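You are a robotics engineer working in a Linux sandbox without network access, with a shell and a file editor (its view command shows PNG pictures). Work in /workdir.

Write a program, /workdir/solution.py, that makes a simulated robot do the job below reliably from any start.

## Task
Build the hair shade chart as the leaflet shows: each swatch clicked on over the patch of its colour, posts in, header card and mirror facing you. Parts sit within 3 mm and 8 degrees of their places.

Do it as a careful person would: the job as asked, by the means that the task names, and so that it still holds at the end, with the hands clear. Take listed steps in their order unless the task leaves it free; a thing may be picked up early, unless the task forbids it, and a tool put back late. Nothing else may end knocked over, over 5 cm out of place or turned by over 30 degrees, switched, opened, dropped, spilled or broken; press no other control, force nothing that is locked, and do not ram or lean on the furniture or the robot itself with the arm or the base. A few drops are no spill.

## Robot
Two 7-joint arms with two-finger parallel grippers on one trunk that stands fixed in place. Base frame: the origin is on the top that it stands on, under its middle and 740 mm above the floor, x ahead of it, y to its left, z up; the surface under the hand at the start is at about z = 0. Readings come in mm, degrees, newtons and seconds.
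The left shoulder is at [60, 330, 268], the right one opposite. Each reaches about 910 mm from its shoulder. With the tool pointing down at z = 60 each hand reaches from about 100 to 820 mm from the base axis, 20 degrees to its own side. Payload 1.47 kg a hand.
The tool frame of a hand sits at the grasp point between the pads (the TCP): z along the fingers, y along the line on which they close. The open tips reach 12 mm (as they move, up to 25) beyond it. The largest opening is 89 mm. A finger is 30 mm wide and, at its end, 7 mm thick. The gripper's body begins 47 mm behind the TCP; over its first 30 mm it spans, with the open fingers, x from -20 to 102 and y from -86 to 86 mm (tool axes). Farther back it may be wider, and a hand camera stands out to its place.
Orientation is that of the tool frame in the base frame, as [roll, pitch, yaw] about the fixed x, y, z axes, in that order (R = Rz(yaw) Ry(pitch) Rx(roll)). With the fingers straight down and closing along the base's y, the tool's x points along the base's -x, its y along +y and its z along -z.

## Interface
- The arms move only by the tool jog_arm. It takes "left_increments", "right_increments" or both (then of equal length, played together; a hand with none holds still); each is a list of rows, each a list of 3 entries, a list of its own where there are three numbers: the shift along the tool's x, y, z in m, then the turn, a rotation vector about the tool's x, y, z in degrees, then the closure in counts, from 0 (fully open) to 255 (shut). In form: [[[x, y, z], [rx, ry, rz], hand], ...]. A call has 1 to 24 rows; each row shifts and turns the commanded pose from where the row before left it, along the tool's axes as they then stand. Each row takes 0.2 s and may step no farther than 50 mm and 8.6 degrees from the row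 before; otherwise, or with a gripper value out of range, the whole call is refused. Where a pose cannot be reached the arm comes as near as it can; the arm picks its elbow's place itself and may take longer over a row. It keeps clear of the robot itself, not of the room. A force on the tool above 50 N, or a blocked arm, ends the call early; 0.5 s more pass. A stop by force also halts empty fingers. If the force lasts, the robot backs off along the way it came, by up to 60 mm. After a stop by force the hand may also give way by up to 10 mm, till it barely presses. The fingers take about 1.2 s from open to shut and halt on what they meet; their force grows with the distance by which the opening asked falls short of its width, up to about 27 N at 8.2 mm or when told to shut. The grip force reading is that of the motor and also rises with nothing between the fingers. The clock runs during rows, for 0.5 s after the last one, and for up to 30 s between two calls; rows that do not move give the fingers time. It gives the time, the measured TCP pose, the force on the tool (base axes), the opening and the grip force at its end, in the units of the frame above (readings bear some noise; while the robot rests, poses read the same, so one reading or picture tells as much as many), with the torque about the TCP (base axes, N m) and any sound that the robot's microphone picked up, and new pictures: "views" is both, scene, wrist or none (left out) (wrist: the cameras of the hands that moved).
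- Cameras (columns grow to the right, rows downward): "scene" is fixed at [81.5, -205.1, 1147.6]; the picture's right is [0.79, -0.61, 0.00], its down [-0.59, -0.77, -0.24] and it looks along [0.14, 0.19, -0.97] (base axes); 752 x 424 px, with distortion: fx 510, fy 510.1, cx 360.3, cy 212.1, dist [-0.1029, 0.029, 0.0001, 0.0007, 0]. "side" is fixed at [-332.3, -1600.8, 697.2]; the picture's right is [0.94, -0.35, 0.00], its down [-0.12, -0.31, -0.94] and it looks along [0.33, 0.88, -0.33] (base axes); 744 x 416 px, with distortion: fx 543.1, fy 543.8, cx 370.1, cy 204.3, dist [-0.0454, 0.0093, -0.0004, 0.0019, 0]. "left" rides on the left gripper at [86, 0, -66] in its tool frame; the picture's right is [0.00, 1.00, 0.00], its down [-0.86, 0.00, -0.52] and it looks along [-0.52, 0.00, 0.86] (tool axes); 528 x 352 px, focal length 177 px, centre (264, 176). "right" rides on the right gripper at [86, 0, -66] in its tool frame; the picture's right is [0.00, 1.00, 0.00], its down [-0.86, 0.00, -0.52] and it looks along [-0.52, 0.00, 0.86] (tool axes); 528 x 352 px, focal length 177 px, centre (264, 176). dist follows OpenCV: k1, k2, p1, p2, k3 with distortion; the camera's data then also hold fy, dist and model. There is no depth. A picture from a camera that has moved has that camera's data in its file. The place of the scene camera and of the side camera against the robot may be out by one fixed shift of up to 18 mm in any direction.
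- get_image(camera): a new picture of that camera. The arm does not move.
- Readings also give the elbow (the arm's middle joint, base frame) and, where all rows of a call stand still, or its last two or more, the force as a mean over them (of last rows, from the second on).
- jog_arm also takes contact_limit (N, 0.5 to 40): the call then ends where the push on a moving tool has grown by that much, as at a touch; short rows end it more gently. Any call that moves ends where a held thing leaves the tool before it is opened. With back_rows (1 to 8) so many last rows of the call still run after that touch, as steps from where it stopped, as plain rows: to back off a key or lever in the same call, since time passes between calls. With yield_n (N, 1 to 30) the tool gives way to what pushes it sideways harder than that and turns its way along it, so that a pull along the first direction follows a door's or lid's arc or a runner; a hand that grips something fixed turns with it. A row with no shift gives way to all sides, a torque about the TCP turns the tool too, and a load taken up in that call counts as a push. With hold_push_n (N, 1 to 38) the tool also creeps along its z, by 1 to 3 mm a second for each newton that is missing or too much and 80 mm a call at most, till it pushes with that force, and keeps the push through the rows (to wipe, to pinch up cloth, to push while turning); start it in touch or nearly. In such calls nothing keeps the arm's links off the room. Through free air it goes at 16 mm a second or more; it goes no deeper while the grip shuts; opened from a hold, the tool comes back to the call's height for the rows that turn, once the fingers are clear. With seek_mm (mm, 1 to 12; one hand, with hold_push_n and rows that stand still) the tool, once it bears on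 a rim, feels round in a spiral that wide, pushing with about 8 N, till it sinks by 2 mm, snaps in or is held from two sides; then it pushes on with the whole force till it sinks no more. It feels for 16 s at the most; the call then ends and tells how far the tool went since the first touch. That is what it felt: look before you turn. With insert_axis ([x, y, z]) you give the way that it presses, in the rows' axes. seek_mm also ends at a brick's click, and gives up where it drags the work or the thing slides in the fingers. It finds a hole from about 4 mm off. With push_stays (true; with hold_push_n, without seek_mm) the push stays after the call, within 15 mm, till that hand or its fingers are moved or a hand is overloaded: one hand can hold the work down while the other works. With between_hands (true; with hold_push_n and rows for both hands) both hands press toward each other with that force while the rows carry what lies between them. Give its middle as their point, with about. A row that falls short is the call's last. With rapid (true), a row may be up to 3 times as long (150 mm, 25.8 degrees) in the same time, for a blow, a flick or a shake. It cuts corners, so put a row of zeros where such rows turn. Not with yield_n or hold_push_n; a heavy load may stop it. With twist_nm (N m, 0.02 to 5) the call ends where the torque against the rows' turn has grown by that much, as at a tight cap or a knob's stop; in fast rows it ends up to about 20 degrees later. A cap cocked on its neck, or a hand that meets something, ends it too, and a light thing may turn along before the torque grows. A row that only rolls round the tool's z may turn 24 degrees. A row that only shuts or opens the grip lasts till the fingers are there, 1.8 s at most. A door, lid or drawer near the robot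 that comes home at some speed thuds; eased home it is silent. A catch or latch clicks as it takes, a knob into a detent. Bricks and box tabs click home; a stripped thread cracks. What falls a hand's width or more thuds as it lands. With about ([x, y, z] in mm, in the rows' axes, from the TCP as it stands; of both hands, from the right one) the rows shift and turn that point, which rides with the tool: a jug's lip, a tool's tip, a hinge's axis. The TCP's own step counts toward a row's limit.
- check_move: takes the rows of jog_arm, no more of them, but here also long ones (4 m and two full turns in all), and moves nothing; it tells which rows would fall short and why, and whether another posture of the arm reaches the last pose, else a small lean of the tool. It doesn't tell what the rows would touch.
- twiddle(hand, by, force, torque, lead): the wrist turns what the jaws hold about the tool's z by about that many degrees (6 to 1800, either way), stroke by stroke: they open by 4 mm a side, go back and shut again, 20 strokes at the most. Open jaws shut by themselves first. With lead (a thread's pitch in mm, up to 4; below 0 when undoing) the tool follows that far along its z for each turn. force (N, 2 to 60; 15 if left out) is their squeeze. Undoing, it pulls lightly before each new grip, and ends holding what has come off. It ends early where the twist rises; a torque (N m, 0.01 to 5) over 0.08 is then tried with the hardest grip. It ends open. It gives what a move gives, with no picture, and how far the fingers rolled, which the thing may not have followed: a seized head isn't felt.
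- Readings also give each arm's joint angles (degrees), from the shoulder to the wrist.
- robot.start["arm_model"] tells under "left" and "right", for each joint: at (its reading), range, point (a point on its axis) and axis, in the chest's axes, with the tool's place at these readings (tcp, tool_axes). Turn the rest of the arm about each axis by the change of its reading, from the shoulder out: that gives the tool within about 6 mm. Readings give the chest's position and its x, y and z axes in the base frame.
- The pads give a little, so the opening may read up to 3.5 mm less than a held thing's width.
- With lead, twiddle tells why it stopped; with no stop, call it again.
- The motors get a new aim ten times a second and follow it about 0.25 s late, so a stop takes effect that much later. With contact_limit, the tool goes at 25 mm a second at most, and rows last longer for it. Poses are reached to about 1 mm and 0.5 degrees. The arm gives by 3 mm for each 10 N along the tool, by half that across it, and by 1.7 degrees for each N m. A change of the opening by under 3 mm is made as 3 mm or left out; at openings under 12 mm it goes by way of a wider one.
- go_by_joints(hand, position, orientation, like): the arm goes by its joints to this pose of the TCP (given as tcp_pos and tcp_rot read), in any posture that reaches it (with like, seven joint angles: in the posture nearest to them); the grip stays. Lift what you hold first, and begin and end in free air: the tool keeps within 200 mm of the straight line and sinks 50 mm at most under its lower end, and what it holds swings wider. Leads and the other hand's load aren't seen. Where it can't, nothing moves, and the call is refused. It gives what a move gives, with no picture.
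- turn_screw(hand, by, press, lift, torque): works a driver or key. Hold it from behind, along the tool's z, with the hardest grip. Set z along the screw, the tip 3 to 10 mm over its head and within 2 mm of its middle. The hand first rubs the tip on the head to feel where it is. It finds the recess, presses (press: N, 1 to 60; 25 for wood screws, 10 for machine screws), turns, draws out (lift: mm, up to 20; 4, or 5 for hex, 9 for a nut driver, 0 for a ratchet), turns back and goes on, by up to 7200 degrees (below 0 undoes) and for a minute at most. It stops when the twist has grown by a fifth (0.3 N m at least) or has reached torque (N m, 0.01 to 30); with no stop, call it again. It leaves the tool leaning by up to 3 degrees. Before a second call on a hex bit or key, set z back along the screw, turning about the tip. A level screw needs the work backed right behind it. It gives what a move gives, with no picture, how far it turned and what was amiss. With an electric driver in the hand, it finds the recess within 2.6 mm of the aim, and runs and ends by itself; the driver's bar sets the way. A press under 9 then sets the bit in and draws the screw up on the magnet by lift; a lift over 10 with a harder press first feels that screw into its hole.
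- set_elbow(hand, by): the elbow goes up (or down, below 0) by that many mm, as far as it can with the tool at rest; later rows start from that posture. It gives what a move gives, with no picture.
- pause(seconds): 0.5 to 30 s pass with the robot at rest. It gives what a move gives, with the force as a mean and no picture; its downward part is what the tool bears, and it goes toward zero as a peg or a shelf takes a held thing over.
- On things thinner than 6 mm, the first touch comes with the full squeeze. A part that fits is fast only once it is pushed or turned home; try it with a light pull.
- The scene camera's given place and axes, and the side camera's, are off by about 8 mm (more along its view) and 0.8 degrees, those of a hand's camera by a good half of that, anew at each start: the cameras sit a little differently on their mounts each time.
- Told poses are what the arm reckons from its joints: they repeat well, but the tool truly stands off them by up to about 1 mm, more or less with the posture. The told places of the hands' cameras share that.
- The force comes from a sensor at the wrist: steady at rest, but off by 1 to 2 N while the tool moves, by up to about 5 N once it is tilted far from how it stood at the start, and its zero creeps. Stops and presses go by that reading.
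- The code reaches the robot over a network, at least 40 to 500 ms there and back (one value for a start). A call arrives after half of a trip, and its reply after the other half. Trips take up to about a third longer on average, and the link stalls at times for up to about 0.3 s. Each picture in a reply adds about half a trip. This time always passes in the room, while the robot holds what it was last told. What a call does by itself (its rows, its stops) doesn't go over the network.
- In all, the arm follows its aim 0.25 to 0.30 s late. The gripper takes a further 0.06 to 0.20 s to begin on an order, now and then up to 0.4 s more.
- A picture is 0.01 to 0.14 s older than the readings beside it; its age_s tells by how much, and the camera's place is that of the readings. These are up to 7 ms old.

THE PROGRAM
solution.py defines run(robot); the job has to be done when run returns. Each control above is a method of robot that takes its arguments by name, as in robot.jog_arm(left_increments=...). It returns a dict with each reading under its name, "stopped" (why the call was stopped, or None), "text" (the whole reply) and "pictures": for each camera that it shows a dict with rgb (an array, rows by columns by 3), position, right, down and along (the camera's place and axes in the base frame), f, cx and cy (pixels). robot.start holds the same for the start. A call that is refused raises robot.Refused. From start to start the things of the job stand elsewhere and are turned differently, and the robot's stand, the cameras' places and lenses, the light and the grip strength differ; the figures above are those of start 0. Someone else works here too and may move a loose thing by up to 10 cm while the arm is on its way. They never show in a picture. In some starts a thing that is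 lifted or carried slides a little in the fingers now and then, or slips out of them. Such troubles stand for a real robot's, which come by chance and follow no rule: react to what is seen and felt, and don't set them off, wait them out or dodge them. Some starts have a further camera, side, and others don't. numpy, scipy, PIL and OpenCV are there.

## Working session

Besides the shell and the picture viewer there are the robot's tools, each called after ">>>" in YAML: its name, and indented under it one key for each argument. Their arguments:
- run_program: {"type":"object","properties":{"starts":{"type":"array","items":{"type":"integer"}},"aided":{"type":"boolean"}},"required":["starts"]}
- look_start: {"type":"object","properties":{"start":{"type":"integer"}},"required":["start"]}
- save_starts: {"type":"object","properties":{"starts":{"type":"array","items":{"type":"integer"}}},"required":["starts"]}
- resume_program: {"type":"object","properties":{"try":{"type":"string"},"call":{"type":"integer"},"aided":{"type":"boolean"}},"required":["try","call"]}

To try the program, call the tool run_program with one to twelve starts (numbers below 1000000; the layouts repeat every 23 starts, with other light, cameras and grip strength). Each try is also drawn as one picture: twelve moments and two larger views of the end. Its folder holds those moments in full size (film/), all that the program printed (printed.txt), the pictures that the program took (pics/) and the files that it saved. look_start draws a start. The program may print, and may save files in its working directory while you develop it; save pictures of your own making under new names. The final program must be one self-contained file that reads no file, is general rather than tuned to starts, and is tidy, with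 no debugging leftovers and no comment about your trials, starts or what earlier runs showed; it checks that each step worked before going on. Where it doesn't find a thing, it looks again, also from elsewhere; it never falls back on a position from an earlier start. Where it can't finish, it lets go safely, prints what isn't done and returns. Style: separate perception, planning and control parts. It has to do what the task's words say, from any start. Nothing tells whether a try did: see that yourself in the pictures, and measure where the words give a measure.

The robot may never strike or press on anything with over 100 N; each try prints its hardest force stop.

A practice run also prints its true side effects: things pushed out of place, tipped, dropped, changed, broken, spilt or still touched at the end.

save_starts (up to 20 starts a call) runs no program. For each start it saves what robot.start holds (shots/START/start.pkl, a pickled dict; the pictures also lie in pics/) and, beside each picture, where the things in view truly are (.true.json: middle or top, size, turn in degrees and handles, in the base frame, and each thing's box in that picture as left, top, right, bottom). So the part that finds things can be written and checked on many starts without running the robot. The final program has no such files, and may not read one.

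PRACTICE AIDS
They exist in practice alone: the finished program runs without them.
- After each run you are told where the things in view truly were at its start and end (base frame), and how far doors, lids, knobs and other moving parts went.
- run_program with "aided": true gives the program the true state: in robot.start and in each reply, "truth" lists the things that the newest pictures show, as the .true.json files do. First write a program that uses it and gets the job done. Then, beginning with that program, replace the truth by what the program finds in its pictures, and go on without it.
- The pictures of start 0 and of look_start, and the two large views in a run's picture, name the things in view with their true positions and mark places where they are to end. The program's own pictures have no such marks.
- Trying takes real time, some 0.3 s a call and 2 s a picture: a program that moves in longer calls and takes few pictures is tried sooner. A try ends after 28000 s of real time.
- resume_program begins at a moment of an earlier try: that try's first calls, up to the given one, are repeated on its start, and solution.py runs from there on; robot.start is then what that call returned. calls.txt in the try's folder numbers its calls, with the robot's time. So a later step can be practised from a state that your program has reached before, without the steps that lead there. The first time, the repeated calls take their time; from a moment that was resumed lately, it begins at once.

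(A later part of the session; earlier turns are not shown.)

```bash
cd /workdir && cat src/d_xfind.py src/g_grips.py
```

```text
# ---- finding the things ------------------------------------------------------

# For each kind of part: its name, the heights at which it is sought, and the turns that leave its outline much the same.
KINDS = {SWATCH: ('swatch', (8,), (0, 180)), POST: ('post', (30, 60, 90), (0, 45, 90, 135)),
         MIRROR: ('mirror', (6, 55, 70, 85), (0, 180))}
# How a part may come to lie, each time with its length along y.
LYING = {SWATCH: (np.eye(4), turn(y=90), turn(y=-90), turn(x=13) @ turn(y=180)),
         POST: (turn(x=94), turn(x=93) @ turn(z=90)),
         MIRROR: (turn(x=-83), turn(z=180) @ turn(x=118))}
# Patches of spots that have a part's colour; those of a swatch are its label and its hair.
PAINTED = {SWATCH: (grid(np.linspace(-9, 9, 7), (-9, -6, 6, 9), [18]), grid((-4, 0, 4), np.linspace(-44, -22, 6), [12])),
           POST: (grid([0], (-4, 4), range(10, 100, 10)),),
           MIRROR: (grid((-3, 3), [0], range(6, 40, 6)),)}
PATCH_SPOTS = grid((-18, -15, 15, 18), np.linspace(-8, 8, 5), [BOARD_TOP])
SCRIPT_SPOTS = grid(range(-58, 59, 2), [-2.5], range(51, 68, 2))  # where the card has its red script
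MARGIN_SPOTS = grid([*range(-97, -76, 2), *range(77, 98, 2)], [-2.5], range(51, 68, 2))


def best_turn(solid, pose, pictures, turns, *settings, **options):
    """Refine a pose from several turns about the solid's middle; gives the best pose and its share of edges met."""
    middle = shift(*carry(pose, solid.middle))
    return max((refine(solid, middle @ turn(z=yaw) @ inverse(middle) @ pose, pictures, *settings, **options) for yaw in turns),
               key=lambda fit: fit[1])


def calibrate(board, pictures):
    """The mounting error of one hand's camera, the board's pose as it sees it, and the share of edges met."""
    numbers, met = fit_edges(BOARD, pictures, lambda numbers, picture:
                             inverse(picture.told @ twist(numbers[:6])) @ board @ flat(*numbers[6:]),
                             (4, 4, 4, 0.5, 0.5, 0.5, 8, 8, 3), (8, 6, *ROUGH))
    return twist(numbers[:6]), board @ flat(*numbers[6:]), met


def find_board(world, pictures):
    """The board's rough pose; None if it does not show."""
    pose = Area(world, pictures, [], 8).search(BOARD, [10], range(0, 180, 5), 1)[0][1]
    own = max(([picture for picture in pictures if picture.side == side] for side in ('left', 'right')), key=len)
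    poses = [refine(BOARD, pose @ turn(z=yaw), pictures, reaches=(8, 6, 4, 3))[0] for yaw in (0, 180)]
    _, pose, met = max((calibrate(pose, own) for pose in poses), key=lambda fit: fit[2])
    return pose if met > 0.7 else None


def find_large(world, pictures, solid):
    """The pose of the leaflet or of the rack; None if it does not show."""
    heights = (20, 100) if solid is LEAFLET else (8,)
    pose = Area(world, pictures, world.things, 6).search(solid, heights, range(0, 360, 5), 1)[0][1]
    pose, met = best_turn(solid, pose, pictures, (0, 180), (20, 20, 0, 0, 0, 8), (10, 8, 6, *ROUGH), others=world.things)
    return pose if met > 0.5 else None


def print_evidence(card, pictures):
    """Above zero if the face of the card that is at the front in a pose shows print, below if it is blank.

    The script is darker and redder than the margins beside it.
    """
    contrasts = []
    for picture in pictures:
        patches = [picture.project(carry(card, spots)) for spots in (SCRIPT_SPOTS, MARGIN_SPOTS)]
        facing = unit(carry(inverse(card), picture.eye) - CARD.middle)[1] < -0.25
        if facing and all(picture.shows(pixels).mean() > 0.45 for pixels in patches):
            script, margins = (picture.sample(picture.look, pixels[picture.shows(pixels)][None])[0] for pixels in patches)
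            contrasts.append((script.mean(0) - np.median(margins, 0)) @ (-1, 2, 0))
    return np.median(contrasts) - 0.16 if contrasts else 0.0


def face_up(card, pictures):
    """The card's pose or its twin, turned about the upright, whichever has the print in front; None if neither face shows."""
    evidence = print_evidence(card, pictures) - print_evidence(card @ turn(z=180), pictures)
    return card @ turn(z=180 * (evidence < 0)) if abs(evidence) > 0.05 else None


def find_racked_card(world, pictures):
    """The pose of the card if it stands or leans in its rack; else None."""
    slot = world.rack.pose @ CARD_SLOT
    pose, met = max((refine(CARD, slot @ shift(y=aside) @ turn(x=lean), pictures, (4, 2, 0, 4, 0, 1), frame=slot)
                     for aside, lean in grid((-2, 2), (-6, -3, 0, 3, 6))), key=itemgetter(1))
    return face_up(pose, pictures) if met > 0.5 else None


def find_dropped_card(world, pictures):
    """The pose of the card if it stands in the posts' grooves, tipped or not, or leans on the posts; else None."""
    seat, chance = world.board.pose @ CARD_SEAT, np.random.default_rng(0)
    floor = world.board.pose @ shift(*CARD_SEAT[:2, 3], BOARD_TOP)
    guesses = [seat] + [floor @ resting(CARD, turn(y=tip)) for tip in (-23, -15, -7, 7, 15, 23)]
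    guesses += [floor @ shift(y=side * 13) @ resting(CARD, turn(x=side * lean)) for side, lean in grid((-1, 1), (0, 12, 25))]

    def fitted(guess):
        return refine(CARD, guess, pictures, (8, 5, 8, 6, 6, 4), (8, 6, *ROUGH[1:]), seat @ shift(*CARD.middle))

    fits = [fitted(guess @ shift(along)) for guess in guesses for along in (-10, 0, 10)]
    for _ in range(20):
        fits.append(fitted(max(fits, key=itemgetter(1))[0] @ twist(chance.normal(0, (5, 3, 5, 3, 3, 1)))))
    pose, met = max(fits, key=itemgetter(1))
    posts = [thing for thing in world.things if thing.solid is POST]
    if refine(CARD, seat, pictures, (2, 2, 2, 1, 1, 2), ROUGH[1:], seat, posts)[1] > max(met - 0.15, 0.6):
        pose = seat
    return pose if met > 0.55 and print_evidence(pose, pictures) > 0 else None


def find_parts(world, pictures):
    """The loose parts that stand upright on the table."""
    area, candidates, found = Area(world, pictures, world.things, 3), [], []
    for solid, count in PART_COUNTS.items():
        name, heights, turns = KINDS[solid]
        for score, pose in area.search(solid, heights, range(0, 45 if solid is POST else 360, 15), count + 3):
            pose, met = best_turn(solid, pose, pictures, turns, (6, 6, 0, 0, 0, 15), ROUGH[2:], others=world.things)
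            candidates.append((score + 2 * met, Thing(name, solid, pose)))
    for merit, part in sorted(candidates, key=itemgetter(0), reverse=True):
        free = all((other.gap(carry(part.pose, part.solid.body)) < 1).mean() < 0.05 for other in found + world.things)
        if merit > 1.75 and free and sum(other.solid is part.solid for other in found) < PART_COUNTS[part.solid]:
            found.append(part)
    return found


def find_clutter(world, pictures):
    """Boxes, a little taller than a post, around whatever else stands on the table."""
    area = Area(world, pictures, world.things, 4)
    mean, least = area.layer(10)
    count, labels = cv2.connectedComponents(grow(grow((mean > 0.6) & (least > 0.4), -3), 3).astype(np.uint8))
    outlines = [cv2.convexHull(area.places[labels == label].astype(np.float32))[:, 0] for label in range(1, count)]
    return [Thing('clutter', Solid(Piece([(x, y, z) for x, y in outline for z in (0, POST_HEIGHT + 2)], None)), np.eye(4))
            for outline in outlines]


def colour_at(points, pictures):
    """The usual look of a patch of points, against that of the table."""
    looks = []
    for picture in sorted(pictures, key=lambda picture: np.linalg.norm(picture.eye - points[0])):
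        pixels = picture.project(points)
        if picture.shows(pixels).all():
            looks.append(np.median(picture.sample(picture.look, pixels[None])[0], 0) - picture.table)
    return np.median(looks[:7], 0) if looks else np.zeros(3)


def colour_of(solid, pose, pictures):
    return np.mean([colour_at(carry(pose, spots), pictures) for spots in PAINTED[solid]], 0)


def pair_colours(first, second):
    """For each of the first colours, the number of its match among the second."""
    first, second = [(colours - np.mean(colours, 0)) / np.std(colours, 0) * [0.6, 1, 1] for colours in (first, second)]
    return linear_sum_assignment(cdist(first, second, 'sqeuclidean'))[1]


def resting(solid, tilt):
    """The pose of a tilted solid that touches the table, with its middle over the origin."""
    return shift(*-carry(tilt, solid.middle)[:2], -carry(tilt, solid.corners)[:, 2].min()) @ tilt


def guess_poses(solid, area, tinted):
    """Poses in which a part may stand or lie, on the table, on the board or on other parts."""
    _, heights, turns = KINDS[solid]
    lying, poses = [resting(solid, tilt) for tilt in LYING[solid]], []
    for where, level in ((area, 0), (area, BOARD_TOP), (tinted, BOARD_TOP), (tinted, BOARD_TOP + 14)):
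        for _, pose in where.search(solid, [level + 11], range(0, 360, 10), 3, shift(z=level) @ lying[0]):
            poses += [pose @ inverse(lying[0]) @ turn(z=yaw) @ rest for rest in lying for yaw in (0, 180)]
        for _, pose in where.search(solid, np.add(heights, level), range(0, 360, 15), 1, shift(z=level)):
            poses += [pose @ turn(z=yaw) for yaw in turns]
    return poses


def find_stray(world, pictures, part, around):
    """The likeliest pose of a part that was moved or has fallen, and the share of its edges met."""
    solid, chance = part.solid, np.random.default_rng(len(pictures))
    area, tinted = Area(world, pictures, world.things, 3, around), Area(world, pictures, [], 3, around, part.colour)
    middle = shift(*solid.middle)

    def judged(guess):
        pose, met = refine(solid, guess, pictures, (6, 6, 5, 8, 8, 12), ROUGH[1:], others=world.large)
        points = carry(pose, solid.body)
        filled = area.at(points[None])[0].mean()
        paint = tinted.at(carry(pose, np.concatenate(PAINTED[solid]))[None])[0].mean()
        paint = paint if pose[2, 2] > -0.8 else 0.3 - paint  # upside down, the colour is hidden
        return 2 * met + filled + 0.5 * paint - 3 * world.occupied(points).mean(), pose, met

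    def improved(fit, tries):
        for _ in range(tries):
            nudge = middle @ twist(chance.normal(0, (4, 4, 4, 12, 12, 12))) @ inverse(middle)
            fit = max(fit, judged(fit[1] @ nudge), key=itemgetter(0))
        return fit

    fits = [judged(guess) for guess in [part.pose, part.seen, *guess_poses(solid, area, tinted)] if guess is not None]
    for kept, tries in ((10, 4), (5, 8), (2, 20)):
        fits = [improved(fit, tries) for fit in sorted(fits, key=itemgetter(0))[-kept:]]
    _, pose, met = max(fits, key=itemgetter(0))
    if pose[2, 2] > 0.996 and abs(pose[2, 3]) < 3:
        pose = refine(solid, flat(*pose[:2, 3], heading(pose)), pictures, reaches=FINE, others=world.large)[0]
    return pose, met


def sameness(thing, before, now):
    """How well the fine detail on a thing agrees in two pictures of a fixed camera; 1 if too little of it shows."""
    region = before.silhouette(thing.solid, thing.pose) & ~grow(before.hidden | now.hidden, 12)
    details = [(picture.look - cv2.GaussianBlur(picture.look, (0, 0), 3))[region, 0].clip(-0.1, 0.1) for picture in (before, now)]
    return np.corrcoef(details)[0, 1] if region.sum() > 1000 else 1.0


def register(world, picture, *held):
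    """Correct the place of a picture's camera by the board in it; gives the correction."""
    board = world.board.pose
    seen, _ = refine(BOARD, board, [picture], (1.5, 1.5, 0.3, 0.1, 0.1, 0.3), ROUGH[2:], board, [*world.besides(world.board), *held])
    correction = board @ inverse(seen)
    picture.pose = correction @ picture.pose
    return correction


def fit_in_hand(solid, pose, tool, pictures):
    """The pose of a held part and the share of edges met.  Only two cameras can tell how it has slid."""
    pads = tool @ shift(z=15)
    if len(pictures) == 1:
        return refine(solid, pose, pictures, (1, 0.5, 0.1, 0.1, 0.1, 0.5), ROUGH[2:], pads)
    spread = (4, 1, 4, 5, 5, 4) if solid is MIRROR else (4, 0.5, 4, 0.5, 5, 1)  # a round rim can roll between the pads
    return refine(solid, pose, pictures, spread, ROUGH, pads, restarts=25)


def sits(world, part, pictures):
    """Whether registered pictures show a part where it was put.  One alone cannot tell its height."""
    spread = (2, 2, 2 if len(pictures) > 1 else 0.2, 1, 1, 2)
    pose, met = refine(part.solid, part.pose, pictures, spread, ROUGH[1:], part.pose, world.before(part, pictures))
    reversed_card = part.solid is CARD and print_evidence(pose, pictures) < print_evidence(pose @ turn(z=180), pictures)
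    return met > 0.4 and alike(pose, part.pose, 5, 8) and not reversed_card


# ---- gripping and carrying parts --------------------------------------------

class Grip:
    """A pinch on a part: at the origin of a frame, along its y, with the hand leaning about that line."""

    def __init__(self, frame, width, lean, cost, play=15):
        self.tool = frame @ turn(y=lean) @ DOWN @ shift(z=10 - finger_tip(width))
        self.width, self.cost = width, cost + (lean / 12) ** 2
        self.skew = np.eye(4)  # how the part turns as the fingers close on it
        self.opening, self.release = (width + play, max(width + 8, 16)) if width else (0, 0)

    def hover(self, pose, rise=None):
        """The tool backed away from the part; by default until it is above all small things."""
        tool = pose @ self.tool
        tip = carry(tool, (0, 0, finger_tip(self.width)))
        way_out = unit([0, 0, 1] - tool[2, 1] * tool[:3, 1])  # upwards along the pads
        return shift(*way_out * (max(60, (122 - tip[2]) / way_out[2]) if rise is None else rise)) @ tool


def grips(frame, width, leans, cost=0.0, play=15):
    """Pinches with the camera on either side."""
    return [Grip(frame @ turn(z=yaw), width, lean, cost, play) for yaw in (0, 180) for lean in leans]


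def lowest_corner(lean):
    """Where the leaning fingers reach lowest, in the frame of their grip."""
    return carry(turn(y=lean), (15 * np.sign(lean), 0, -10))


def swatch_grips(leans, cost=0.0, play=15):
    """The head is held by its sides, with the fingertips just above its underside."""
    return [grip for lean in leans for grip in grips(shift(z=3 - lowest_corner(lean)[2]) @ turn(z=90), 26, [lean], cost, play)]


def post_grips(yaw, width, cost):
    """The column is held by the middle of the fingers or, where room is scarce, by their leading halves."""
    frame = shift(z=72) @ turn(z=yaw)
    return grips(frame, width, LEANS, cost) + [Grip(frame @ turn(z=side) @ shift(9 * np.sign(lean), 0, 8), width, lean, cost + 5, 10)
                                               for side in (0, 180) for lean in LEANS[1:]]


def touches(spot, cost):
    """The tips of the shut fingers on the origin of a frame."""
    return [Grip(spot @ turn(z=yaw) @ shift(*-lowest_corner(lean)), 0, lean, cost)
            for lean in LEANS[:7] for yaw in range(0, 360, 45)]


LEANS = (0, 15, -15, 28, -28, 40, -40, 52)
GRIPS = {
    SWATCH: swatch_grips(LEANS) + swatch_grips(LEANS[:5], cost=8, play=8),
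    POST: post_grips(0, 16, cost=0) + post_grips(90, 20, cost=1),
    MIRROR: grips(shift(*DISC[:3, 3]) @ turn(z=90), 58, LEANS) + grips(DISC @ shift(z=10), 8, LEANS, cost=6, play=24),
    CARD: [grip for along in (0, -40, 40) for grip in grips(shift(along, 0, 66), 5, LEANS[:5], abs(along) / 5, play=27)]}
PRESSES = touches(shift(z=18), 0)  # on a swatch's head
DRAGS = PRESSES + touches(shift(0, -32, 14), 14)  # on its head or on its hair
FEET = [(x, y, 6, 9) for x, y in grid((-8, 8), (-8, 8))]
FILLINGS = {SWATCH: beads((0, 0, 9), (0, -50, 9), 15),
            POST: np.r_[beads((0, 0, 30), (0, 0, 96), 13), FEET],
            MIRROR: np.r_[[(*DISC[:3, 3], 30), (0, 0, 28, 12)], FEET],
            CARD: np.concatenate([beads((-102, 0, z), (102, 0, z), 8) for z in (6, 42, 79)])}
LIFTS = {SWATCH: 52, POST: 52, MIRROR: 52, CARD: 105}  # how high above its place a part is carried


# Where a fallen part can be pinched: a frame with the fingers closing along y, the width, and spots (x, z) of the faces.
HEAD_SIDE, HEAD_TOP = [grid(np.linspace(-12, 12, 9), np.linspace(-high, high, 9)) for high in (8, 12)]
COLUMN = grid((-6, 0, 6), np.linspace(-10, 10, 5))
PINCHES = {SWATCH: ((shift(z=9) @ turn(z=90), 26, HEAD_SIDE), (shift(z=9), 26, HEAD_SIDE), (shift(z=9) @ turn(x=90), 18, HEAD_TOP)),
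           POST: [(shift(z=z) @ turn(z=yaw), width, COLUMN) for z in (76, 36) for yaw, width in ((0, 16), (90, 20))],
           MIRROR: ((DISC @ turn(z=90), 58, grid(np.linspace(-3, 3, 5), (-3, 0, 3))),)}
# The tilts at which a fallen part is let go, the best first.  A swatch that lies on its side or upside down is first
# stood on its head's end.  The last of these tilts leave it to settle by itself.
RIGHTINGS = {SWATCH: ([np.eye(4), turn(x=-35)], [turn(x=-98), turn(x=-90) @ turn(z=10), turn(x=-90) @ turn(z=-10)]),
             POST: ([np.eye(4)],), MIRROR: ([np.eye(4)],)}


def load_of(solid, held):
    """Spheres in the tool frame that fill a part which sits in the hand with a pose."""
    return np.c_[carry(held, FILLINGS[solid][:, :3]), FILLINGS[solid][:, 3]]


@dataclass
class Reach:
    """How a hand comes down on a part and lifts it."""
    cost: float
    postures: np.ndarray  # from hovering (first) by the grip to the lifted part (last)


@dataclass
class Transfer:
    cost: float
    arm: Arm
    grip: Grip
    goal: np.ndarray
    pick: Reach
    place: Reach


class Errand:
    """Plans how a part gets to its goal: directly, or by way of a stop where it is gripped anew."""

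    EASY = 18.0  # a transfer that costs no more is taken as it is

    def __init__(self, planner, part, failed=()):
        self.planner, self.world, self.part, self.failed = planner, planner.world, part, list(failed)
        self.reaches = {}
        self.parkings = {arm: planner.parkings(planner.other(arm)) for arm in planner.arms}

    def reach(self, arm, grip, pose, opening):
        key = arm, grip, pose.tobytes(), opening
        if key not in self.reaches:
            self.reaches[key] = self.find_reach(arm, grip, pose, opening)
        return self.reaches[key]

    def find_reach(self, arm, grip, pose, opening):
        part, board = self.part, self.world.board
        top, bottom = grip.hover(pose), grip.hover(pose, 0)
        tools = np.array([shift(*share * (top - bottom)[:3, 3]) @ bottom for share in (1, 0.7, 0.45, 0.2, 0)]
                         + [shift(z=share * LIFTS[part.solid]) @ bottom for share in (0.5, 1)])
        edges = carry(pose, part.solid.samples[::2, :3])
        touched = [part, board] if edges[:, 2].min() > SOCKET_FLOOR - 2 else [part]
        holders = touched + [thing for thing in self.world.things if thing.gap(edges).min() < 4]
        load, best = load_of(part.solid, inverse(grip.tool)) if grip.width else None, None
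        for elbow in ELBOWS:
            if best and best.cost <= abs(elbow) / 12:
                break
            postures, good = arm.solve(tools, arm.seeds(tools, elbow))
            if good.all() and np.ptp(postures, axis=0).max() < 60:
                clear = min(self.planner.clearance(arm, postures[:5], opening, None, touched, alone=True).min(),
                            self.planner.clearance(arm, postures[5:], grip.width, load, holders, alone=True).min() + 5,
                            self.planner.room(arm, postures[::2], self.parkings[arm]).min(1).max() - 30)
                cost = abs(elbow) / 12 + 2 * max(0, 9 - clear) + 0.5 * max(0, 25 - arm.slack(postures).min())
                if clear > 1 and (not best or cost < best.cost):
                    best = Reach(cost, postures)
        return best

    def direct(self, start, goals, choices, limit=np.inf):
        """The cheapest transfer from a pose to one of some goals; None if there is none within a cost."""
        options = [(grip.cost + 6 * self.failed.count((arm, grip)) + np.linalg.norm(start[:3, 3] - arm.foot) / 400, arm, grip)
                   for arm in self.planner.arms for grip in choices]
        best = None
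        for cost, arm, grip in sorted(options, key=lambda option: option[0]):
            pick = cost < limit and self.reach(arm, grip, start @ grip.skew, grip.opening)
            for goal in goals if pick and cost + pick.cost < limit else ():
                place = self.reach(arm, grip, goal, grip.release)
                total = cost + pick.cost + place.cost if place else np.inf
                if total < limit:
                    best, limit = Transfer(total, arm, grip, goal, pick, place), total
        return best

    def room_around(self, places, level=0):
        """The free distance around places on the table or on the board, the part itself aside."""
        points = np.c_[places[:, :2], np.full(len(places), level + 9)]
        return np.minimum(self.world.room(points, level, self.part), self.planner.trunk_gap(points))

    def free_stops(self, tilt=np.eye(4)):
        """Poses of the part with room all round, those near it and near the board first."""
        places = grid(*[np.arange(low, high, 30) for low, high in zip(self.world.outline.min(0), self.world.outline.max(0))])
        room = np.minimum(self.room_around(places), cdist(places, [arm.foot[:2] for arm in self.planner.arms]).min(1) - 150)
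        away = cdist(places, [self.part.pose[:2, 3], self.world.board.pose[:2, 3]]).sum(1)
        spots = []
        for index in np.argsort(away - 8 * np.minimum(room, 90)):
            if room[index] > 55 and all(np.linalg.norm(places[index] - spot) > 90 for spot in spots):
                spots.append(places[index])
        return [flat(*spot, heading(self.part.pose) + yaw) @ resting(self.part.solid, tilt)
                for spot in spots[:8] for yaw in (0, 45, -45, 90, -90, 135, -135, 180)]

    def drag_stops(self):
        """Poses to which the part can be dragged in a straight line, the roomiest first."""
        part, stops = self.part, []
        level = BOARD_TOP if part.corners[:, 2].min() > 12 else 0
        outline, middle = carry(part.pose, part.solid.samples[::5, :3])[:, :2], carry(part.pose, part.solid.middle)[:2]
        room = self.room_around(outline, level).min()
        for step in np.concatenate([circle(length, 16) for length in (15, 30, 55, 80)]):
            rooms = [self.room_around(outline + share * step, level).min() for share in np.linspace(0.2, 1, 5)]
            borne = not level or self.world.board.gap(np.r_[middle + step, BOARD_TOP / 2]) < -8
            if borne and min(rooms) > min(room - (3 if part.fallen else 0.5), 8):
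                luck = self.planner.chance.exponential(6 * len(self.failed[1:]))
                stops.append((np.linalg.norm(step) / 5 - rooms[-1] + luck, shift(*step) @ part.pose))
        return [stop for _, stop in sorted(stops, key=itemgetter(0))]

    def detour(self, best, stops, choices, goals=None):
        """A much cheaper transfer than the best so far, to a stop from where the part is easy to take to its goals, or just to take."""
        limit = best.cost - 5 if best else np.inf
        for stop in stops:
            if limit < self.EASY:
                break
            first = self.direct(self.part.pose, [stop], choices, limit)
            if first and self.direct(stop, goals or [stop], GRIPS[self.part.solid], self.EASY - 4):
                best, limit = first, first.cost - 5
        return best

    def best_pinch(self, start, end, frame, width, face, lean, play):
        """The grip with a lean that covers most of a face, with the hand clear at the start and at the end; else None."""
        options = [Grip(frame @ turn(y=lean) @ shift(aside, 0, back) @ turn(y=-lean), width, lean, (15 - play) / 2, play)
                   for aside, back in grid((0, -6, 6, -12, 12, -16, 16), np.arange(-2, 25, 1.5))]
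        tools = np.array([grip.tool for grip in options])
        on_pads = (face - tools[:, None, :3, 3]) @ tools[:, :3, :3] - [0, 0, finger_tip(width) - 16]
        covered = (np.abs(on_pads[..., ::2]) < (14, 15)).all(2).mean(1)
        hand = np.r_[hand_spheres(width + 2), hand_spheres(width + play)]
        needed = hand[:, 3] + np.where(hand[:, 3] < 6, 2, 5)
        for index in np.argsort(-covered, kind='stable')[:np.count_nonzero(covered > 0.06)]:
            centres = carry(tools[index], hand[:, :3])
            first, last = carry(start, centres), carry(end, centres)
            if ((np.minimum(first[:, 2], last[:, 2]) > needed).all() and (self.part.solid.gap(centres) > hand[:, 3] - 0.5).all()
                    and (np.minimum(self.world.gap(first, [self.part]), self.planner.trunk_gap(first) - 9) > needed).all()):
                options[index].cost += 20 * (1 - covered[index]) + 2 / covered[index] - 2
                return options[index]
        return None

    def pinches(self, start, end, frame, width, spots, plays):
        """Grips on one pair of faces that can take the part from one pose to another."""
        face, found = carry(frame, np.insert(spots, 1, 0, axis=1)), []
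        for pinch in (frame, frame @ turn(z=180)):
            first, last = (np.degrees(np.arctan2(*(pose @ pinch)[2, [0, 2]])) for pose in (start, end))
            for lean, play in grid((0, -15, 15, -25, 25, -33, 33, -45, 45, -56, 56), plays):
                last_lean = (first + lean - last + 180) % 360 - 180
                grip = abs(last_lean) < 86 and self.best_pinch(start, end, pinch @ turn(y=first), width, face, lean, play)
                if grip:
                    grip.cost += (last_lean / 16) ** 2 + self.planner.chance.exponential(3 * len(self.failed[1:]))
                    found.append(grip)
        return found

    def turning_grips(self, start, tilt):
        """Grips that can take the part from a pose and set it on the table with a tilt.

        Where the faces to be pinched stand askew, the fingers may also close level and so turn the part.
        """
        end, found = resting(self.part.solid, tilt), []
        for frame, width, spots in PINCHES[self.part.solid]:
            upwards = (start @ frame)[2, :3]
            if abs(upwards[1]) < 0.65 and abs((end @ frame)[2, 1]) < 0.01:
                found += self.pinches(start, end, frame, width, spots, (15, 8))
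                roll = np.degrees(np.arcsin(upwards[1]))
                skew = frame @ turn(*roll * unit(np.cross(upwards, (0, 1, 0)))) @ inverse(frame)
                for grip in self.pinches(start @ skew, end, frame, width, spots, [15]) if abs(roll) > 8 else ():
                    grip.skew, grip.cost = skew, grip.cost + abs(roll) / 8
                    found.append(grip)
        return sorted(found, key=lambda grip: grip.cost)[:12]

    def righting(self, start):
        """A transfer that leaves a fallen part on the table, upright or nearer to it; None if there is none."""
        for tilts in RIGHTINGS[self.part.solid]:
            best = None
            for tilt in tilts:
                best = self.direct(start, self.free_stops(tilt), self.turning_grips(start, tilt), best.cost if best else np.inf) or best
            if best:
                return best
        return None

    def can_take(self, pose, tilt):
        return any(self.reach(arm, grip, pose @ grip.skew, grip.opening)
                   for grip in self.turning_grips(pose, tilt) for arm in self.planner.arms)

    def shifting(self, tilt):
        """A transfer that takes a fallen part as it lies to where it can be righted; None if there is none."""
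        choices = self.turning_grips(self.part.pose, tilt)
        for stop in self.free_stops(tilt):
            first = self.direct(self.part.pose, [stop], choices)
            if first and self.righting(stop):
                return first
        return None

    def freeing(self, tilt):
        """A drag that takes a fallen part to where the fingers fit round it; None if there is none."""
        start, solid = self.part.pose, self.part.solid
        above = shift(z=100) @ shift(*(start @ PINCHES[solid][0][0])[:3, 3])
        depth = solid.entry((inverse(start) @ above)[:3, 3], -start[2, :3])
        choices = touches(inverse(start) @ above @ shift(z=-depth), 0)
        for stop in self.drag_stops():
            first = self.direct(start, [stop], choices)
            if first and self.can_take(stop, tilt):
                return first
        return None

    def recovery(self):
        """The next transfer of a fallen part; None if there is none."""
        start = self.part.pose
        tilt = max(LYING[self.part.solid], key=lambda tilt: tilt[2, :3] @ start[2, :3])
        return self.righting(start) or (self.shifting if self.can_take(start, tilt) else self.freeing)(tilt)

    def plan(self, goals):
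        """The next transfer of the part; None if it cannot be brought to any of the goals."""
        solid, start = self.part.solid, self.part.pose
        if self.part.fitted:
            return self.direct(start, [start], PRESSES)
        if solid is CARD:
            return self.direct(start, goals, GRIPS[CARD])
        if self.part.fallen:
            return self.recovery()
        best = self.detour(self.direct(start, goals, GRIPS[solid]), self.free_stops(), GRIPS[solid], goals)
        if not best or best.cost > self.EASY + 5:
            best = self.detour(best, self.free_stops(), self.turning_grips(start, np.eye(4)), goals)
        return self.detour(best, self.drag_stops(), DRAGS) if solid is SWATCH else best
```

```bash
cd /workdir && cat src/e_planning.py src/f_planner.py src/h_control.py
```

```text
# =============================================================================
# Planning
# =============================================================================

CAMERA_MOUNT = shift(86, 0, -66) @ turn(y=-31.1) @ turn(z=90)  # the hand's camera in the tool frame
DOWN = turn(y=180)  # fingers down, closing along y
GAZE = turn(y=-18) @ DOWN @ turn(z=90)  # a camera that has what lies below it clear of the fingers
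OPEN = 88.8
ELBOWS = (0, -35, 35, -70, 70)  # angles of the third joint that are tried
FOLDS = ((-45, 0, 125, 0, 100), (-15, 0, 105, 0, 90), (-40, 0, 90, 0, 100))  # joints 2 to 6 of an arm held high
MAST = np.concatenate([beads(*capsule) for capsule in MAST_CAPSULES])


@dataclass(eq=False)
class Viewpoint:
    arm: 'Arm'
    posture: np.ndarray
    camera: np.ndarray


class Arm:
    """The joints and the body of one arm.  Postures are given as rows of seven angles."""

    def __init__(self, side, start):
        model = start['arm_model'][side]
        chest = shift(*start['chest position'])
        chest[:3, :3] = np.array(start['chest axes']).T
        self.side, self.rest, self.limits = side, np.array(model['at']), np.array(model['range'])
        self.points, self.axes = carry(chest, model['point']), unit(np.array(model['axis']) @ chest[:3, :3].T)
        self.tcp = shift(*model['tcp'])
        self.tcp[:3, :3] = Rotation.from_matrix(np.array(model['tool_axes']).T).as_matrix()
        self.tcp = chest @ self.tcp
        self.spins = np.zeros((7, 4, 4))
        for spin, point, axis in zip(self.spins, self.points, self.axes):
            spin[:3, :3] = np.cross(np.eye(3), axis)
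            spin[:3, 3] = np.cross(point, axis)
        self.foot, self.sense = self.points[0] * [1, 1, 0], np.sign(self.axes[0, 2])
        upright = self.frames(np.zeros((1, 7)))[0]
        spheres, links = [], []
        for link, *capsule in ARM_CAPSULES:
            for *centre, radius in beads(*capsule):
                spheres.append([*carry(inverse(upright[link]), self.foot + np.multiply(centre, [1, self.sense, 1])), radius])
                links.append(link)
        self.spheres, self.links = np.array(spheres), np.array(links)
        self.posture, self.opening, self.load = self.rest, OPEN, None  # kept up to date by the control

    def frames(self, postures):
        """How each link has moved from the posture of the arm's model."""
        angles = np.radians(postures - self.rest)[..., None, None]
        steps = np.eye(4) + np.sin(angles) * self.spins + (1 - np.cos(angles)) * (self.spins @ self.spins)
        frames = [np.broadcast_to(np.eye(4), steps[:, 0].shape)]
        for joint in range(7):
            frames.append(frames[-1] @ steps[:, joint])
        return np.stack(frames, 1)

    def tool(self, postures):
        return self.frames(postures)[:, -1] @ self.tcp

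    def body(self, postures, opening, load=None):
        """Centres, radii and link numbers of the spheres of the arm, the hand and its load (link 8)."""
        hand = hand_spheres(opening)
        load = np.zeros((0, 4)) if load is None else load
        carried = np.r_[hand, load]
        centres = np.r_[self.spheres[:, :3], carry(self.tcp, carried[:, :3])]
        links = np.r_[self.links, np.full(len(hand), 7), np.full(len(load), 8)]
        frames = self.frames(postures)
        moved = [centres[links == link] @ frames[:, min(link, 7), :3, :3].swapaxes(1, 2) + frames[:, min(link, 7), None, :3, 3]
                 for link in range(9)]
        return np.concatenate(moved, 1), np.r_[self.spheres[:, 3], carried[:, 3]], links

    def spheres_now(self, first, last):
        """The larger spheres (x, y, z, radius) of some links of the arm as it stands."""
        centres, radii, links = self.body(self.posture[None], self.opening, self.load)
        return np.c_[centres[0], radii][(links >= first) & (links <= last) & ((radii > 5) | (links == 8))]

    def seeds(self, poses, elbow):
        """Postures with the elbow up from which to search for these tool poses."""
        wrist = poses[:, :3, 3] - 250 * poses[:, :3, 2] - self.foot
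        postures = np.tile([0.0, 0, 0, 110, 0, 70, 0], (len(poses), 1))
        postures[:, 0], postures[:, 2] = self.sense * np.degrees(np.arctan2(wrist[:, 1], wrist[:, 0])) - 0.7 * elbow, elbow
        across = np.einsum('nij,ni->nj', self.tool(postures)[:, :3, :3], poses[:, :3, 0])
        roll = np.sign(self.axes[6] @ self.tcp[:3, 2])
        postures[:, 6] = roll * np.degrees(np.arctan2(across[:, 1], across[:, 0]))
        return postures

    def solve(self, poses, seeds):
        """Postures for tool poses with the third joint as in the seeds, and which of them are good."""
        postures, errors = np.array(seeds, float), np.full(len(poses), np.inf)
        for _ in range(30):
            busy = np.flatnonzero(errors > 0.1)
            if not len(busy):
                break
            frames = self.frames(postures[busy])
            tool, goal = frames[:, -1] @ self.tcp, poses[busy]
            axes = (frames[:, :7, :3, :3] @ self.axes[:, :, None])[..., 0]
            points = (frames[:, :7, :3, :3] @ self.points[:, :, None])[..., 0] + frames[:, :7, :3, 3]
            effect = np.concatenate([np.cross(axes, tool[:, None, :3, 3] - points), 250 * axes], -1)
            effect[:, 2] = 0
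            miss = np.c_[goal[:, :3, 3] - tool[:, :3, 3], 125 * np.cross(tool[:, :3, :3], goal[:, :3, :3], axis=1).sum(2)]
            errors[busy] = np.linalg.norm((goal - tool)[:, :3] * [100, 100, 100, 1], axis=(1, 2))
            step = np.degrees(effect @ np.linalg.solve(effect.swapaxes(1, 2) @ effect + 100 * np.eye(6), miss[..., None]))[..., 0]
            postures[busy] += step * 25 / np.maximum(np.abs(step).max(1, keepdims=True), 25)
        postures[:, 6] = (postures[:, 6] + 180) % 360 - 180
        return postures, (errors < 1) & (self.slack(postures) > 10)

    def slack(self, postures):
        """How many degrees the nearest joint limit is away."""
        return np.minimum(postures - self.limits[:, 0], self.limits[:, 1] - postures).min(-1)


def way_through(postures):
    return np.concatenate([np.linspace(*ends, 4) for ends in zip(postures, postures[1:])])


class Planner:
    """Finds postures and ways that keep the arms clear of the room and of each other."""

    MARGIN = 12.0  # what a hand or its load keeps free in passing

    def __init__(self, world, arms):
        self.world, self.arms, self.chance = world, arms, np.random.default_rng(0)
        self.trunk = np.concatenate([MAST] + [np.add(ARM_BASE, [*arm.foot, 0]) for arm in arms])

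    def other(self, arm):
        return self.arms[arm is self.arms[0]]

    def trunk_gap(self, points):
        return (cdist(points, self.trunk[:, :3]) - self.trunk[:, 3]).min(1)

    def clearance(self, arm, postures, opening, load=None, touched=(), alone=False):
        """The least free distance in each posture.

        The fingers and the load may come near the touched things, if any, and then
        near the table too, and the load near the trunk.  When alone, the other arm
        counts as parked away.
        """
        centres, radii, links = arm.body(postures, opening, load)
        fine = (links == 8) | (radii < 6)
        radii = radii + np.where(links < 7, 10, np.where(fine, 0, 3))
        moving, inner, outer = links >= 3, links <= 2, links >= 5
        gaps = [self.world.gap(centres[:, chosen].reshape(-1, 3), ignore, not ignore).reshape(len(postures), -1) - radii[chosen]
                for chosen, ignore in ((fine, touched), (moving & ~fine, ()))]
        other = self.other(arm)
        fixed = np.r_[self.trunk, other.spheres_now(0, 1), other.spheres_now(2, 0 if alone else 8) + [0, 0, 0, 15]]
        to_fixed = (cdist(centres[:, moving].reshape(-1, 3), fixed[:, :3]) - fixed[:, 3]).min(1)
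        gaps.append(to_fixed.reshape(len(postures), -1) - radii[moving] - np.where(links[moving] == 8, -15 * bool(touched), 6))
        to_own = np.linalg.norm(centres[:, outer, None] - centres[:, None, inner], axis=-1) - radii[inner]
        gaps.append(to_own.min(2) - radii[outer] + 8)
        return np.concatenate(gaps, 1).min(1)

    def free_postures(self, arm, poses):
        """For each pose of the open hand the plainest posture in free air, and which poses have one."""
        found, done = np.zeros((len(poses), 7)), np.zeros(len(poses), bool)
        near = np.linalg.norm(poses[:, :3, 3] - 150 * poses[:, :3, 2] - arm.points[1], axis=1) < 800
        for elbow in ELBOWS:
            left = np.flatnonzero(near & ~done)
            postures, good = arm.solve(poses[left], arm.seeds(poses[left], elbow))
            if good.any():
                good[good] = self.clearance(arm, postures[good], OPEN, alone=True) > self.MARGIN
            found[left[good]], done[left[good]] = postures[good], True
        return found, done

    @staticmethod
    def travel(first, second):
        return np.linalg.norm((first - second) * [1, 1, 0.7, 0.7, 0.4, 0.4, 0.3], axis=-1)

    def passable(self, arm, first, second):
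        """Whether the straight way by the joints is clear; near its ends it need only get no tighter."""
        postures = np.linspace(first, second, int(self.travel(first, second)) + 3)
        clear = self.clearance(arm, postures, arm.opening, arm.load)
        gone = np.r_[0, np.linalg.norm(np.diff(arm.tool(postures)[:, :3, 3], axis=0), axis=1).cumsum()]
        needed = np.minimum(self.MARGIN, np.minimum(clear[0] + 0.1 * gone, clear[-1] + 0.1 * (gone[-1] - gone)))
        return (clear > needed - 2).all()

    def route(self, arm, goal):
        """Postures that lead the arm to a goal, each within an easy step of the last; None if there are none."""
        if self.clearance(arm, goal[None], arm.opening, arm.load)[0] < -6:
            return None
        ends = np.array([arm.posture, goal])
        offsets = [(0, 0, rise) for rise in (50, 110, 200, 300)] + [(x, y, 60) for x, y in circle(60, 6)]
        beside, good = arm.solve(np.array([shift(*offset) @ tool for offset in offsets for tool in arm.tool(ends)]),
                                 np.tile(ends, (len(offsets), 1)))
        folded = [np.r_[turned, shape, ends[:, 6].mean()] for turned in np.linspace(*ends[:, 0], 3) for shape in FOLDS]
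        stops = np.r_[beside[good], folded]
        scattered = self.chance.normal(stops[self.chance.integers(len(stops), size=80)], (30, 20, 25, 20, 20, 20, 20))
        way = self.shortest_way(arm, ends, stops) or self.shortest_way(arm, ends, np.r_[stops, scattered[arm.slack(scattered) > 12]])
        return way and [posture for step in zip(way, way[1:]) for posture in self.split(arm, *step)]

    def shortest_way(self, arm, ends, stops):
        """A list of postures from one end to the other by way of some of the stops; None if none is found."""
        stops = np.r_[ends, stops[self.clearance(arm, stops, arm.opening, arm.load) > self.MARGIN]]
        costs, tried = self.travel(stops[:, None], stops) + 20, set()
        while len(tried) < 200:
            lengths, before = dijkstra(costs, indices=0, return_predecessors=True)
            if np.isinf(lengths[1]):
                break
            way = [1]
            while way[0]:
                way.insert(0, before[way[0]])
            for step in zip(way, way[1:]):
                if step not in tried:
                    tried.add(step)
                    if not self.passable(arm, *stops[list(step)]):
                        costs[step] = costs[step[::-1]] = np.inf
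                        break
            else:
                return list(stops[way])
        return None

    def split(self, arm, first, second):
        """Halve a step until the tool stays near its straight line."""
        path = arm.tool(np.linspace(first, second, 9))[:, :3, 3]
        bulge = np.linalg.norm(path - np.linspace(path[0], path[-1], 9), axis=1).max()
        if bulge < 130 and path[:, 2].min() > path[[0, -1], 2].min() - 30:
            return [second]
        middle = (first + second) / 2
        return self.split(arm, first, middle) + self.split(arm, middle, second)

    def room(self, arm, postures, others):
        """How far the spheres of the other arm, in each of its postures, stay from an arm in all of its own."""
        centres, radii, _ = arm.body(np.asarray(postures), OPEN, arm.load)
        other_centres, other_radii, links = self.other(arm).body(np.asarray(others), OPEN)
        big, other_big = radii > 6, (links >= 2) & (other_radii > 6)
        gaps = cdist(other_centres[:, other_big].reshape(-1, 3), centres[:, big].reshape(-1, 3)) - np.tile(radii[big], len(postures))
        return gaps.min(1).reshape(len(others), -1) - other_radii[other_big]

    def parkings(self, arm):
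        """Postures in which an arm can wait, held high."""
        parkings = np.array([np.r_[turned, shape, 0] for turned in range(-150, 91, 20) for shape in FOLDS])
        return parkings[self.clearance(arm, parkings, OPEN, arm.load, alone=True) > self.MARGIN]

    def best_parkings(self, idle, postures):
        """Parkings that leave the other arm room in some postures and on its way through them, the best one first."""
        arm, parkings = self.other(idle), self.parkings(idle)
        at_work = self.room(arm, postures, parkings).min(1).clip(max=60)
        on_way = self.room(arm, way_through([arm.posture, *postures]), parkings).clip(max=220)
        crowding = 30 * np.log(np.exp(-on_way / 30).mean(1))
        return parkings[np.argsort(0.2 * self.travel(parkings, idle.posture) + crowding - 5 * at_work)]

    def viewpoints(self, cameras, arms):
        """The postures that bring the camera of one of the arms to some of these poses."""
        options = []
        for arm in arms:
            postures, good = self.free_postures(arm, cameras @ inverse(CAMERA_MOUNT))
            options += [Viewpoint(arm, posture, camera) for posture, camera in zip(postures[good], cameras[good])]
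        return options

    def high_viewpoints(self):
        """Views down on the table from above everything that stands on it."""
        places = grid(np.arange(-100, 800, 150), np.arange(-750, 751, 150))
        return self.viewpoints(np.array([flat(x, y, yaw) @ shift(z=420) @ GAZE for x, y in places[self.world.inside(places) > 60]
                                         for yaw in range(0, 360, 60)]), self.arms)

    def viewpoints_on(self, points, arms, distances, slants):
        """Views from all round that show most of some points, a little above the picture's middle."""
        cameras = [shift(*points.mean(0)) @ turn(z=yaw) @ turn(y=-slant) @ shift(z=distance) @ GAZE
                   for yaw, distance, slant in grid(range(0, 360, 30), distances, slants)]
        return [view for view in self.viewpoints(np.array(cameras), arms) if self.in_sight(view, points).mean() > 0.7]

    def in_sight(self, view, points):
        """Which points a viewpoint will show, clear of the fingers, the robot's body and the large things."""
        seen = carry(inverse(view.camera), points)
        across, down = seen[:, :2].T / np.maximum(seen[:, 2], 1)
        centres, radii, links = view.arm.body(view.posture[None], OPEN)
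        spheres = np.r_[np.c_[centres[0], radii][links < 7], self.other(view.arm).spheres_now(0, 1), MAST]
        eye = view.camera[:3, 3]
        framed = (np.abs(across) < 1.4) & (down > -0.92) & (down < 0.12)
        return framed & ~blocked(eye, unit(points - eye), spheres) & ~self.world.hides(eye, points)


# =============================================================================
# Control
# =============================================================================


class Trouble(Exception):
    """A step did not work out; what it was after may be tried again."""


class Hand:
    """Moves one arm and reads its sensors."""

    WIDTHS, COUNTS = (0, 4.8, 15.6, 26.4, 36.4, 54.4, 71.6, OPEN), (255, 240, 210, 180, 150, 100, 50, 0)

    def __init__(self, rig, arm):
        self.rig, self.arm, self.side = rig, arm, arm.side
        self.closure = 0
        self.camera_error = np.eye(4)
        self.aim = self.pose  # the pose that the arm was last told

    def reading(self, name):
        return np.array(self.rig.reply[f'{self.side}_{name}'], float)

    @property
    def pose(self):
        pose = shift(*self.reading('tcp_pos'))
        pose[:3, :3] = Rotation.from_euler('xyz', self.reading('tcp_rot'), degrees=True).as_matrix()
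        return pose

    def go_by_joints(self, posture):
        """Go straight by the joints; tells whether the robot took the call."""
        goal = self.arm.tool(posture[None])[0]
        angles = Rotation.from_matrix(goal[:3, :3]).as_euler('xyz', degrees=True)
        try:
            stopped = self.rig.call('go_by_joints', hand=self.side, position=goal[:3, 3].tolist(),
                                    orientation=angles.tolist(), like=posture.tolist())['stopped']
        except self.rig.robot.Refused:
            return False
        self.aim = self.pose if stopped else goal
        if stopped:
            raise Trouble(f'the {self.side} arm was stopped on its way')
        return True

    def go(self, posture):
        """Go to a posture.  Where the robot refuses, go part of the way, and the rest by rows; turn back if they fall short."""
        for share in (0.5, 0.5, None):
            if self.go_by_joints(posture):
                return
            if share:
                self.go_by_joints(self.arm.posture + share * (posture - self.arm.posture))
        start = self.aim
        steps = int(np.abs(posture - self.arm.posture).sum() / 3) + 2
        if not self.follow(self.arm.tool(np.linspace(self.arm.posture, posture, steps)[1:])):
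            self.feel(start)
            raise Trouble(f'the {self.side} arm cannot get to where it should')

    def jog(self, steps, **options):
        """Play rows of jog_arm, each given as a shift and a rotation vector."""
        rows = [[(step[:3] / 1000).tolist(), step[3:].tolist(), self.closure] for step in steps]
        return self.rig.call('jog_arm', **{f'{self.side}_increments': rows}, **options)

    def follow(self, poses, **options):
        """Go through poses that lie close together; tells whether the hand got to the last without being stopped."""
        steps = [untwist(inverse(before) @ after) for before, after in zip([self.aim, *poses], poses)]
        arrived = all(not self.jog(steps[first:first + 24], **options)['stopped'] for first in range(0, len(steps), 24))
        arrived = arrived and not any('out of reach' in key for key in self.rig.reply) and apart(self.pose, poses[-1])[0] < 5
        self.aim = poses[-1] if arrived else self.pose
        return arrived

    def feel(self, goal, stride=30.0, **options):
        """Go straight towards a pose; tells whether the hand got there."""
        step = untwist(inverse(self.aim) @ goal)
        count = int(max(np.linalg.norm(step[:3]) / stride, np.linalg.norm(step[3:]) / 6)) + 1
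        return self.follow([self.aim @ twist(step * (done + 1) / count) for done in range(count)], **options)

    def move(self, goal, stride=30.0, **options):
        if not self.feel(goal, stride, **options):
            raise Trouble(f'the {self.side} hand was stopped')

    def push(self, force, steps, **options):
        """Play rows while pushing straight down, then aim at where the hand has come to; gives the last upward force."""
        reply = self.jog(steps, hold_push_n=force, insert_axis=(-self.aim[2, :3]).tolist(), **options)
        reached, self.aim = self.reading('force')[2], self.pose
        if not reply['stopped']:
            self.go_by_joints(self.arm.posture)
        return reached

    def press(self, force, **options):
        return self.push(force, np.zeros((8, 6)), **options)

    def set_opening(self, width):
        closure = int(np.interp(width, self.WIDTHS, self.COUNTS))
        if closure != self.closure:
            self.closure = closure
            self.jog(np.zeros((1, 6)))

    def picture(self):
        shot = self.rig.robot.get_image(camera=self.side)['pictures'][self.side]
        return self.rig.picture(shot, self)


class Rig:
    """The robot: both hands, and the planner that keeps them clear."""

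    def __init__(self, robot, world):
        self.robot, self.reply = robot, robot.start
        self.sounds = ''  # what has been heard since this was last cleared
        arms = [Arm(side, robot.start) for side in ('left', 'right')]
        self.hands = {arm: Hand(self, arm) for arm in arms}
        self.planner = Planner(world, arms)
        self.take(robot.start)

    def take(self, reply):
        self.reply, self.sounds = reply, self.sounds + str(reply.get('heard', ''))
        for arm, hand in self.hands.items():
            arm.posture, arm.opening = hand.reading('joint angles'), float(hand.reading('gripper_width'))
        return reply

    def call(self, name, **arguments):
        return self.take(getattr(self.robot, name)(**arguments))

    def picture(self, shot, hand=None):
        """Make a picture from a shot of a hand's camera, or of a fixed one."""
        spheres = [arm.spheres_now(0, 6 if other is hand else 7) for arm, other in self.hands.items()]
        pieces = [carry(other.pose, corners) for arm, other in self.hands.items() for corners in hand_pieces(arm.opening)]
        return Picture(shot, hand and hand.side, np.concatenate([MAST, *spheres]), pieces,
                       hand.camera_error if hand else np.eye(4))

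    def overview(self):
        return self.picture(self.robot.get_image(camera='scene')['pictures']['scene'])

    def travel(self, arm, posture):
        """Bring an arm to a posture by a clear way; tells whether there was one."""
        route = self.planner.route(arm, posture)
        for stop in route or ():
            self.hands[arm].go(stop)
        return route is not None

    def park(self, idle, postures):
        """Take an arm out of the way of the other one's postures."""
        for parking in self.planner.best_parkings(idle, postures)[:4]:
            if self.planner.travel(parking, idle.posture) < 8 or self.travel(idle, parking):
                return

    def bring(self, arm, *postures, room=60):
        """Bring an arm to the first of some postures, with room around all of them."""
        idle = self.planner.other(arm)
        rooms = self.planner.room(arm, [arm.posture], [idle.posture]).min(), room + 5
        if any(self.planner.room(arm, way, [idle.posture]).min() < needed
               for way, needed in ((postures, room), (way_through([arm.posture, postures[0]]), min(rooms) - 5))):
            if rooms[0] < 90:
                self.park(arm, [idle.posture])
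            self.park(idle, postures)
        if not self.travel(arm, postures[0]):
            self.park(arm, [idle.posture])
            self.park(idle, postures)
            if not self.travel(arm, postures[0]):
                raise Trouble(f'there is no clear way for the {arm.side} arm')
```

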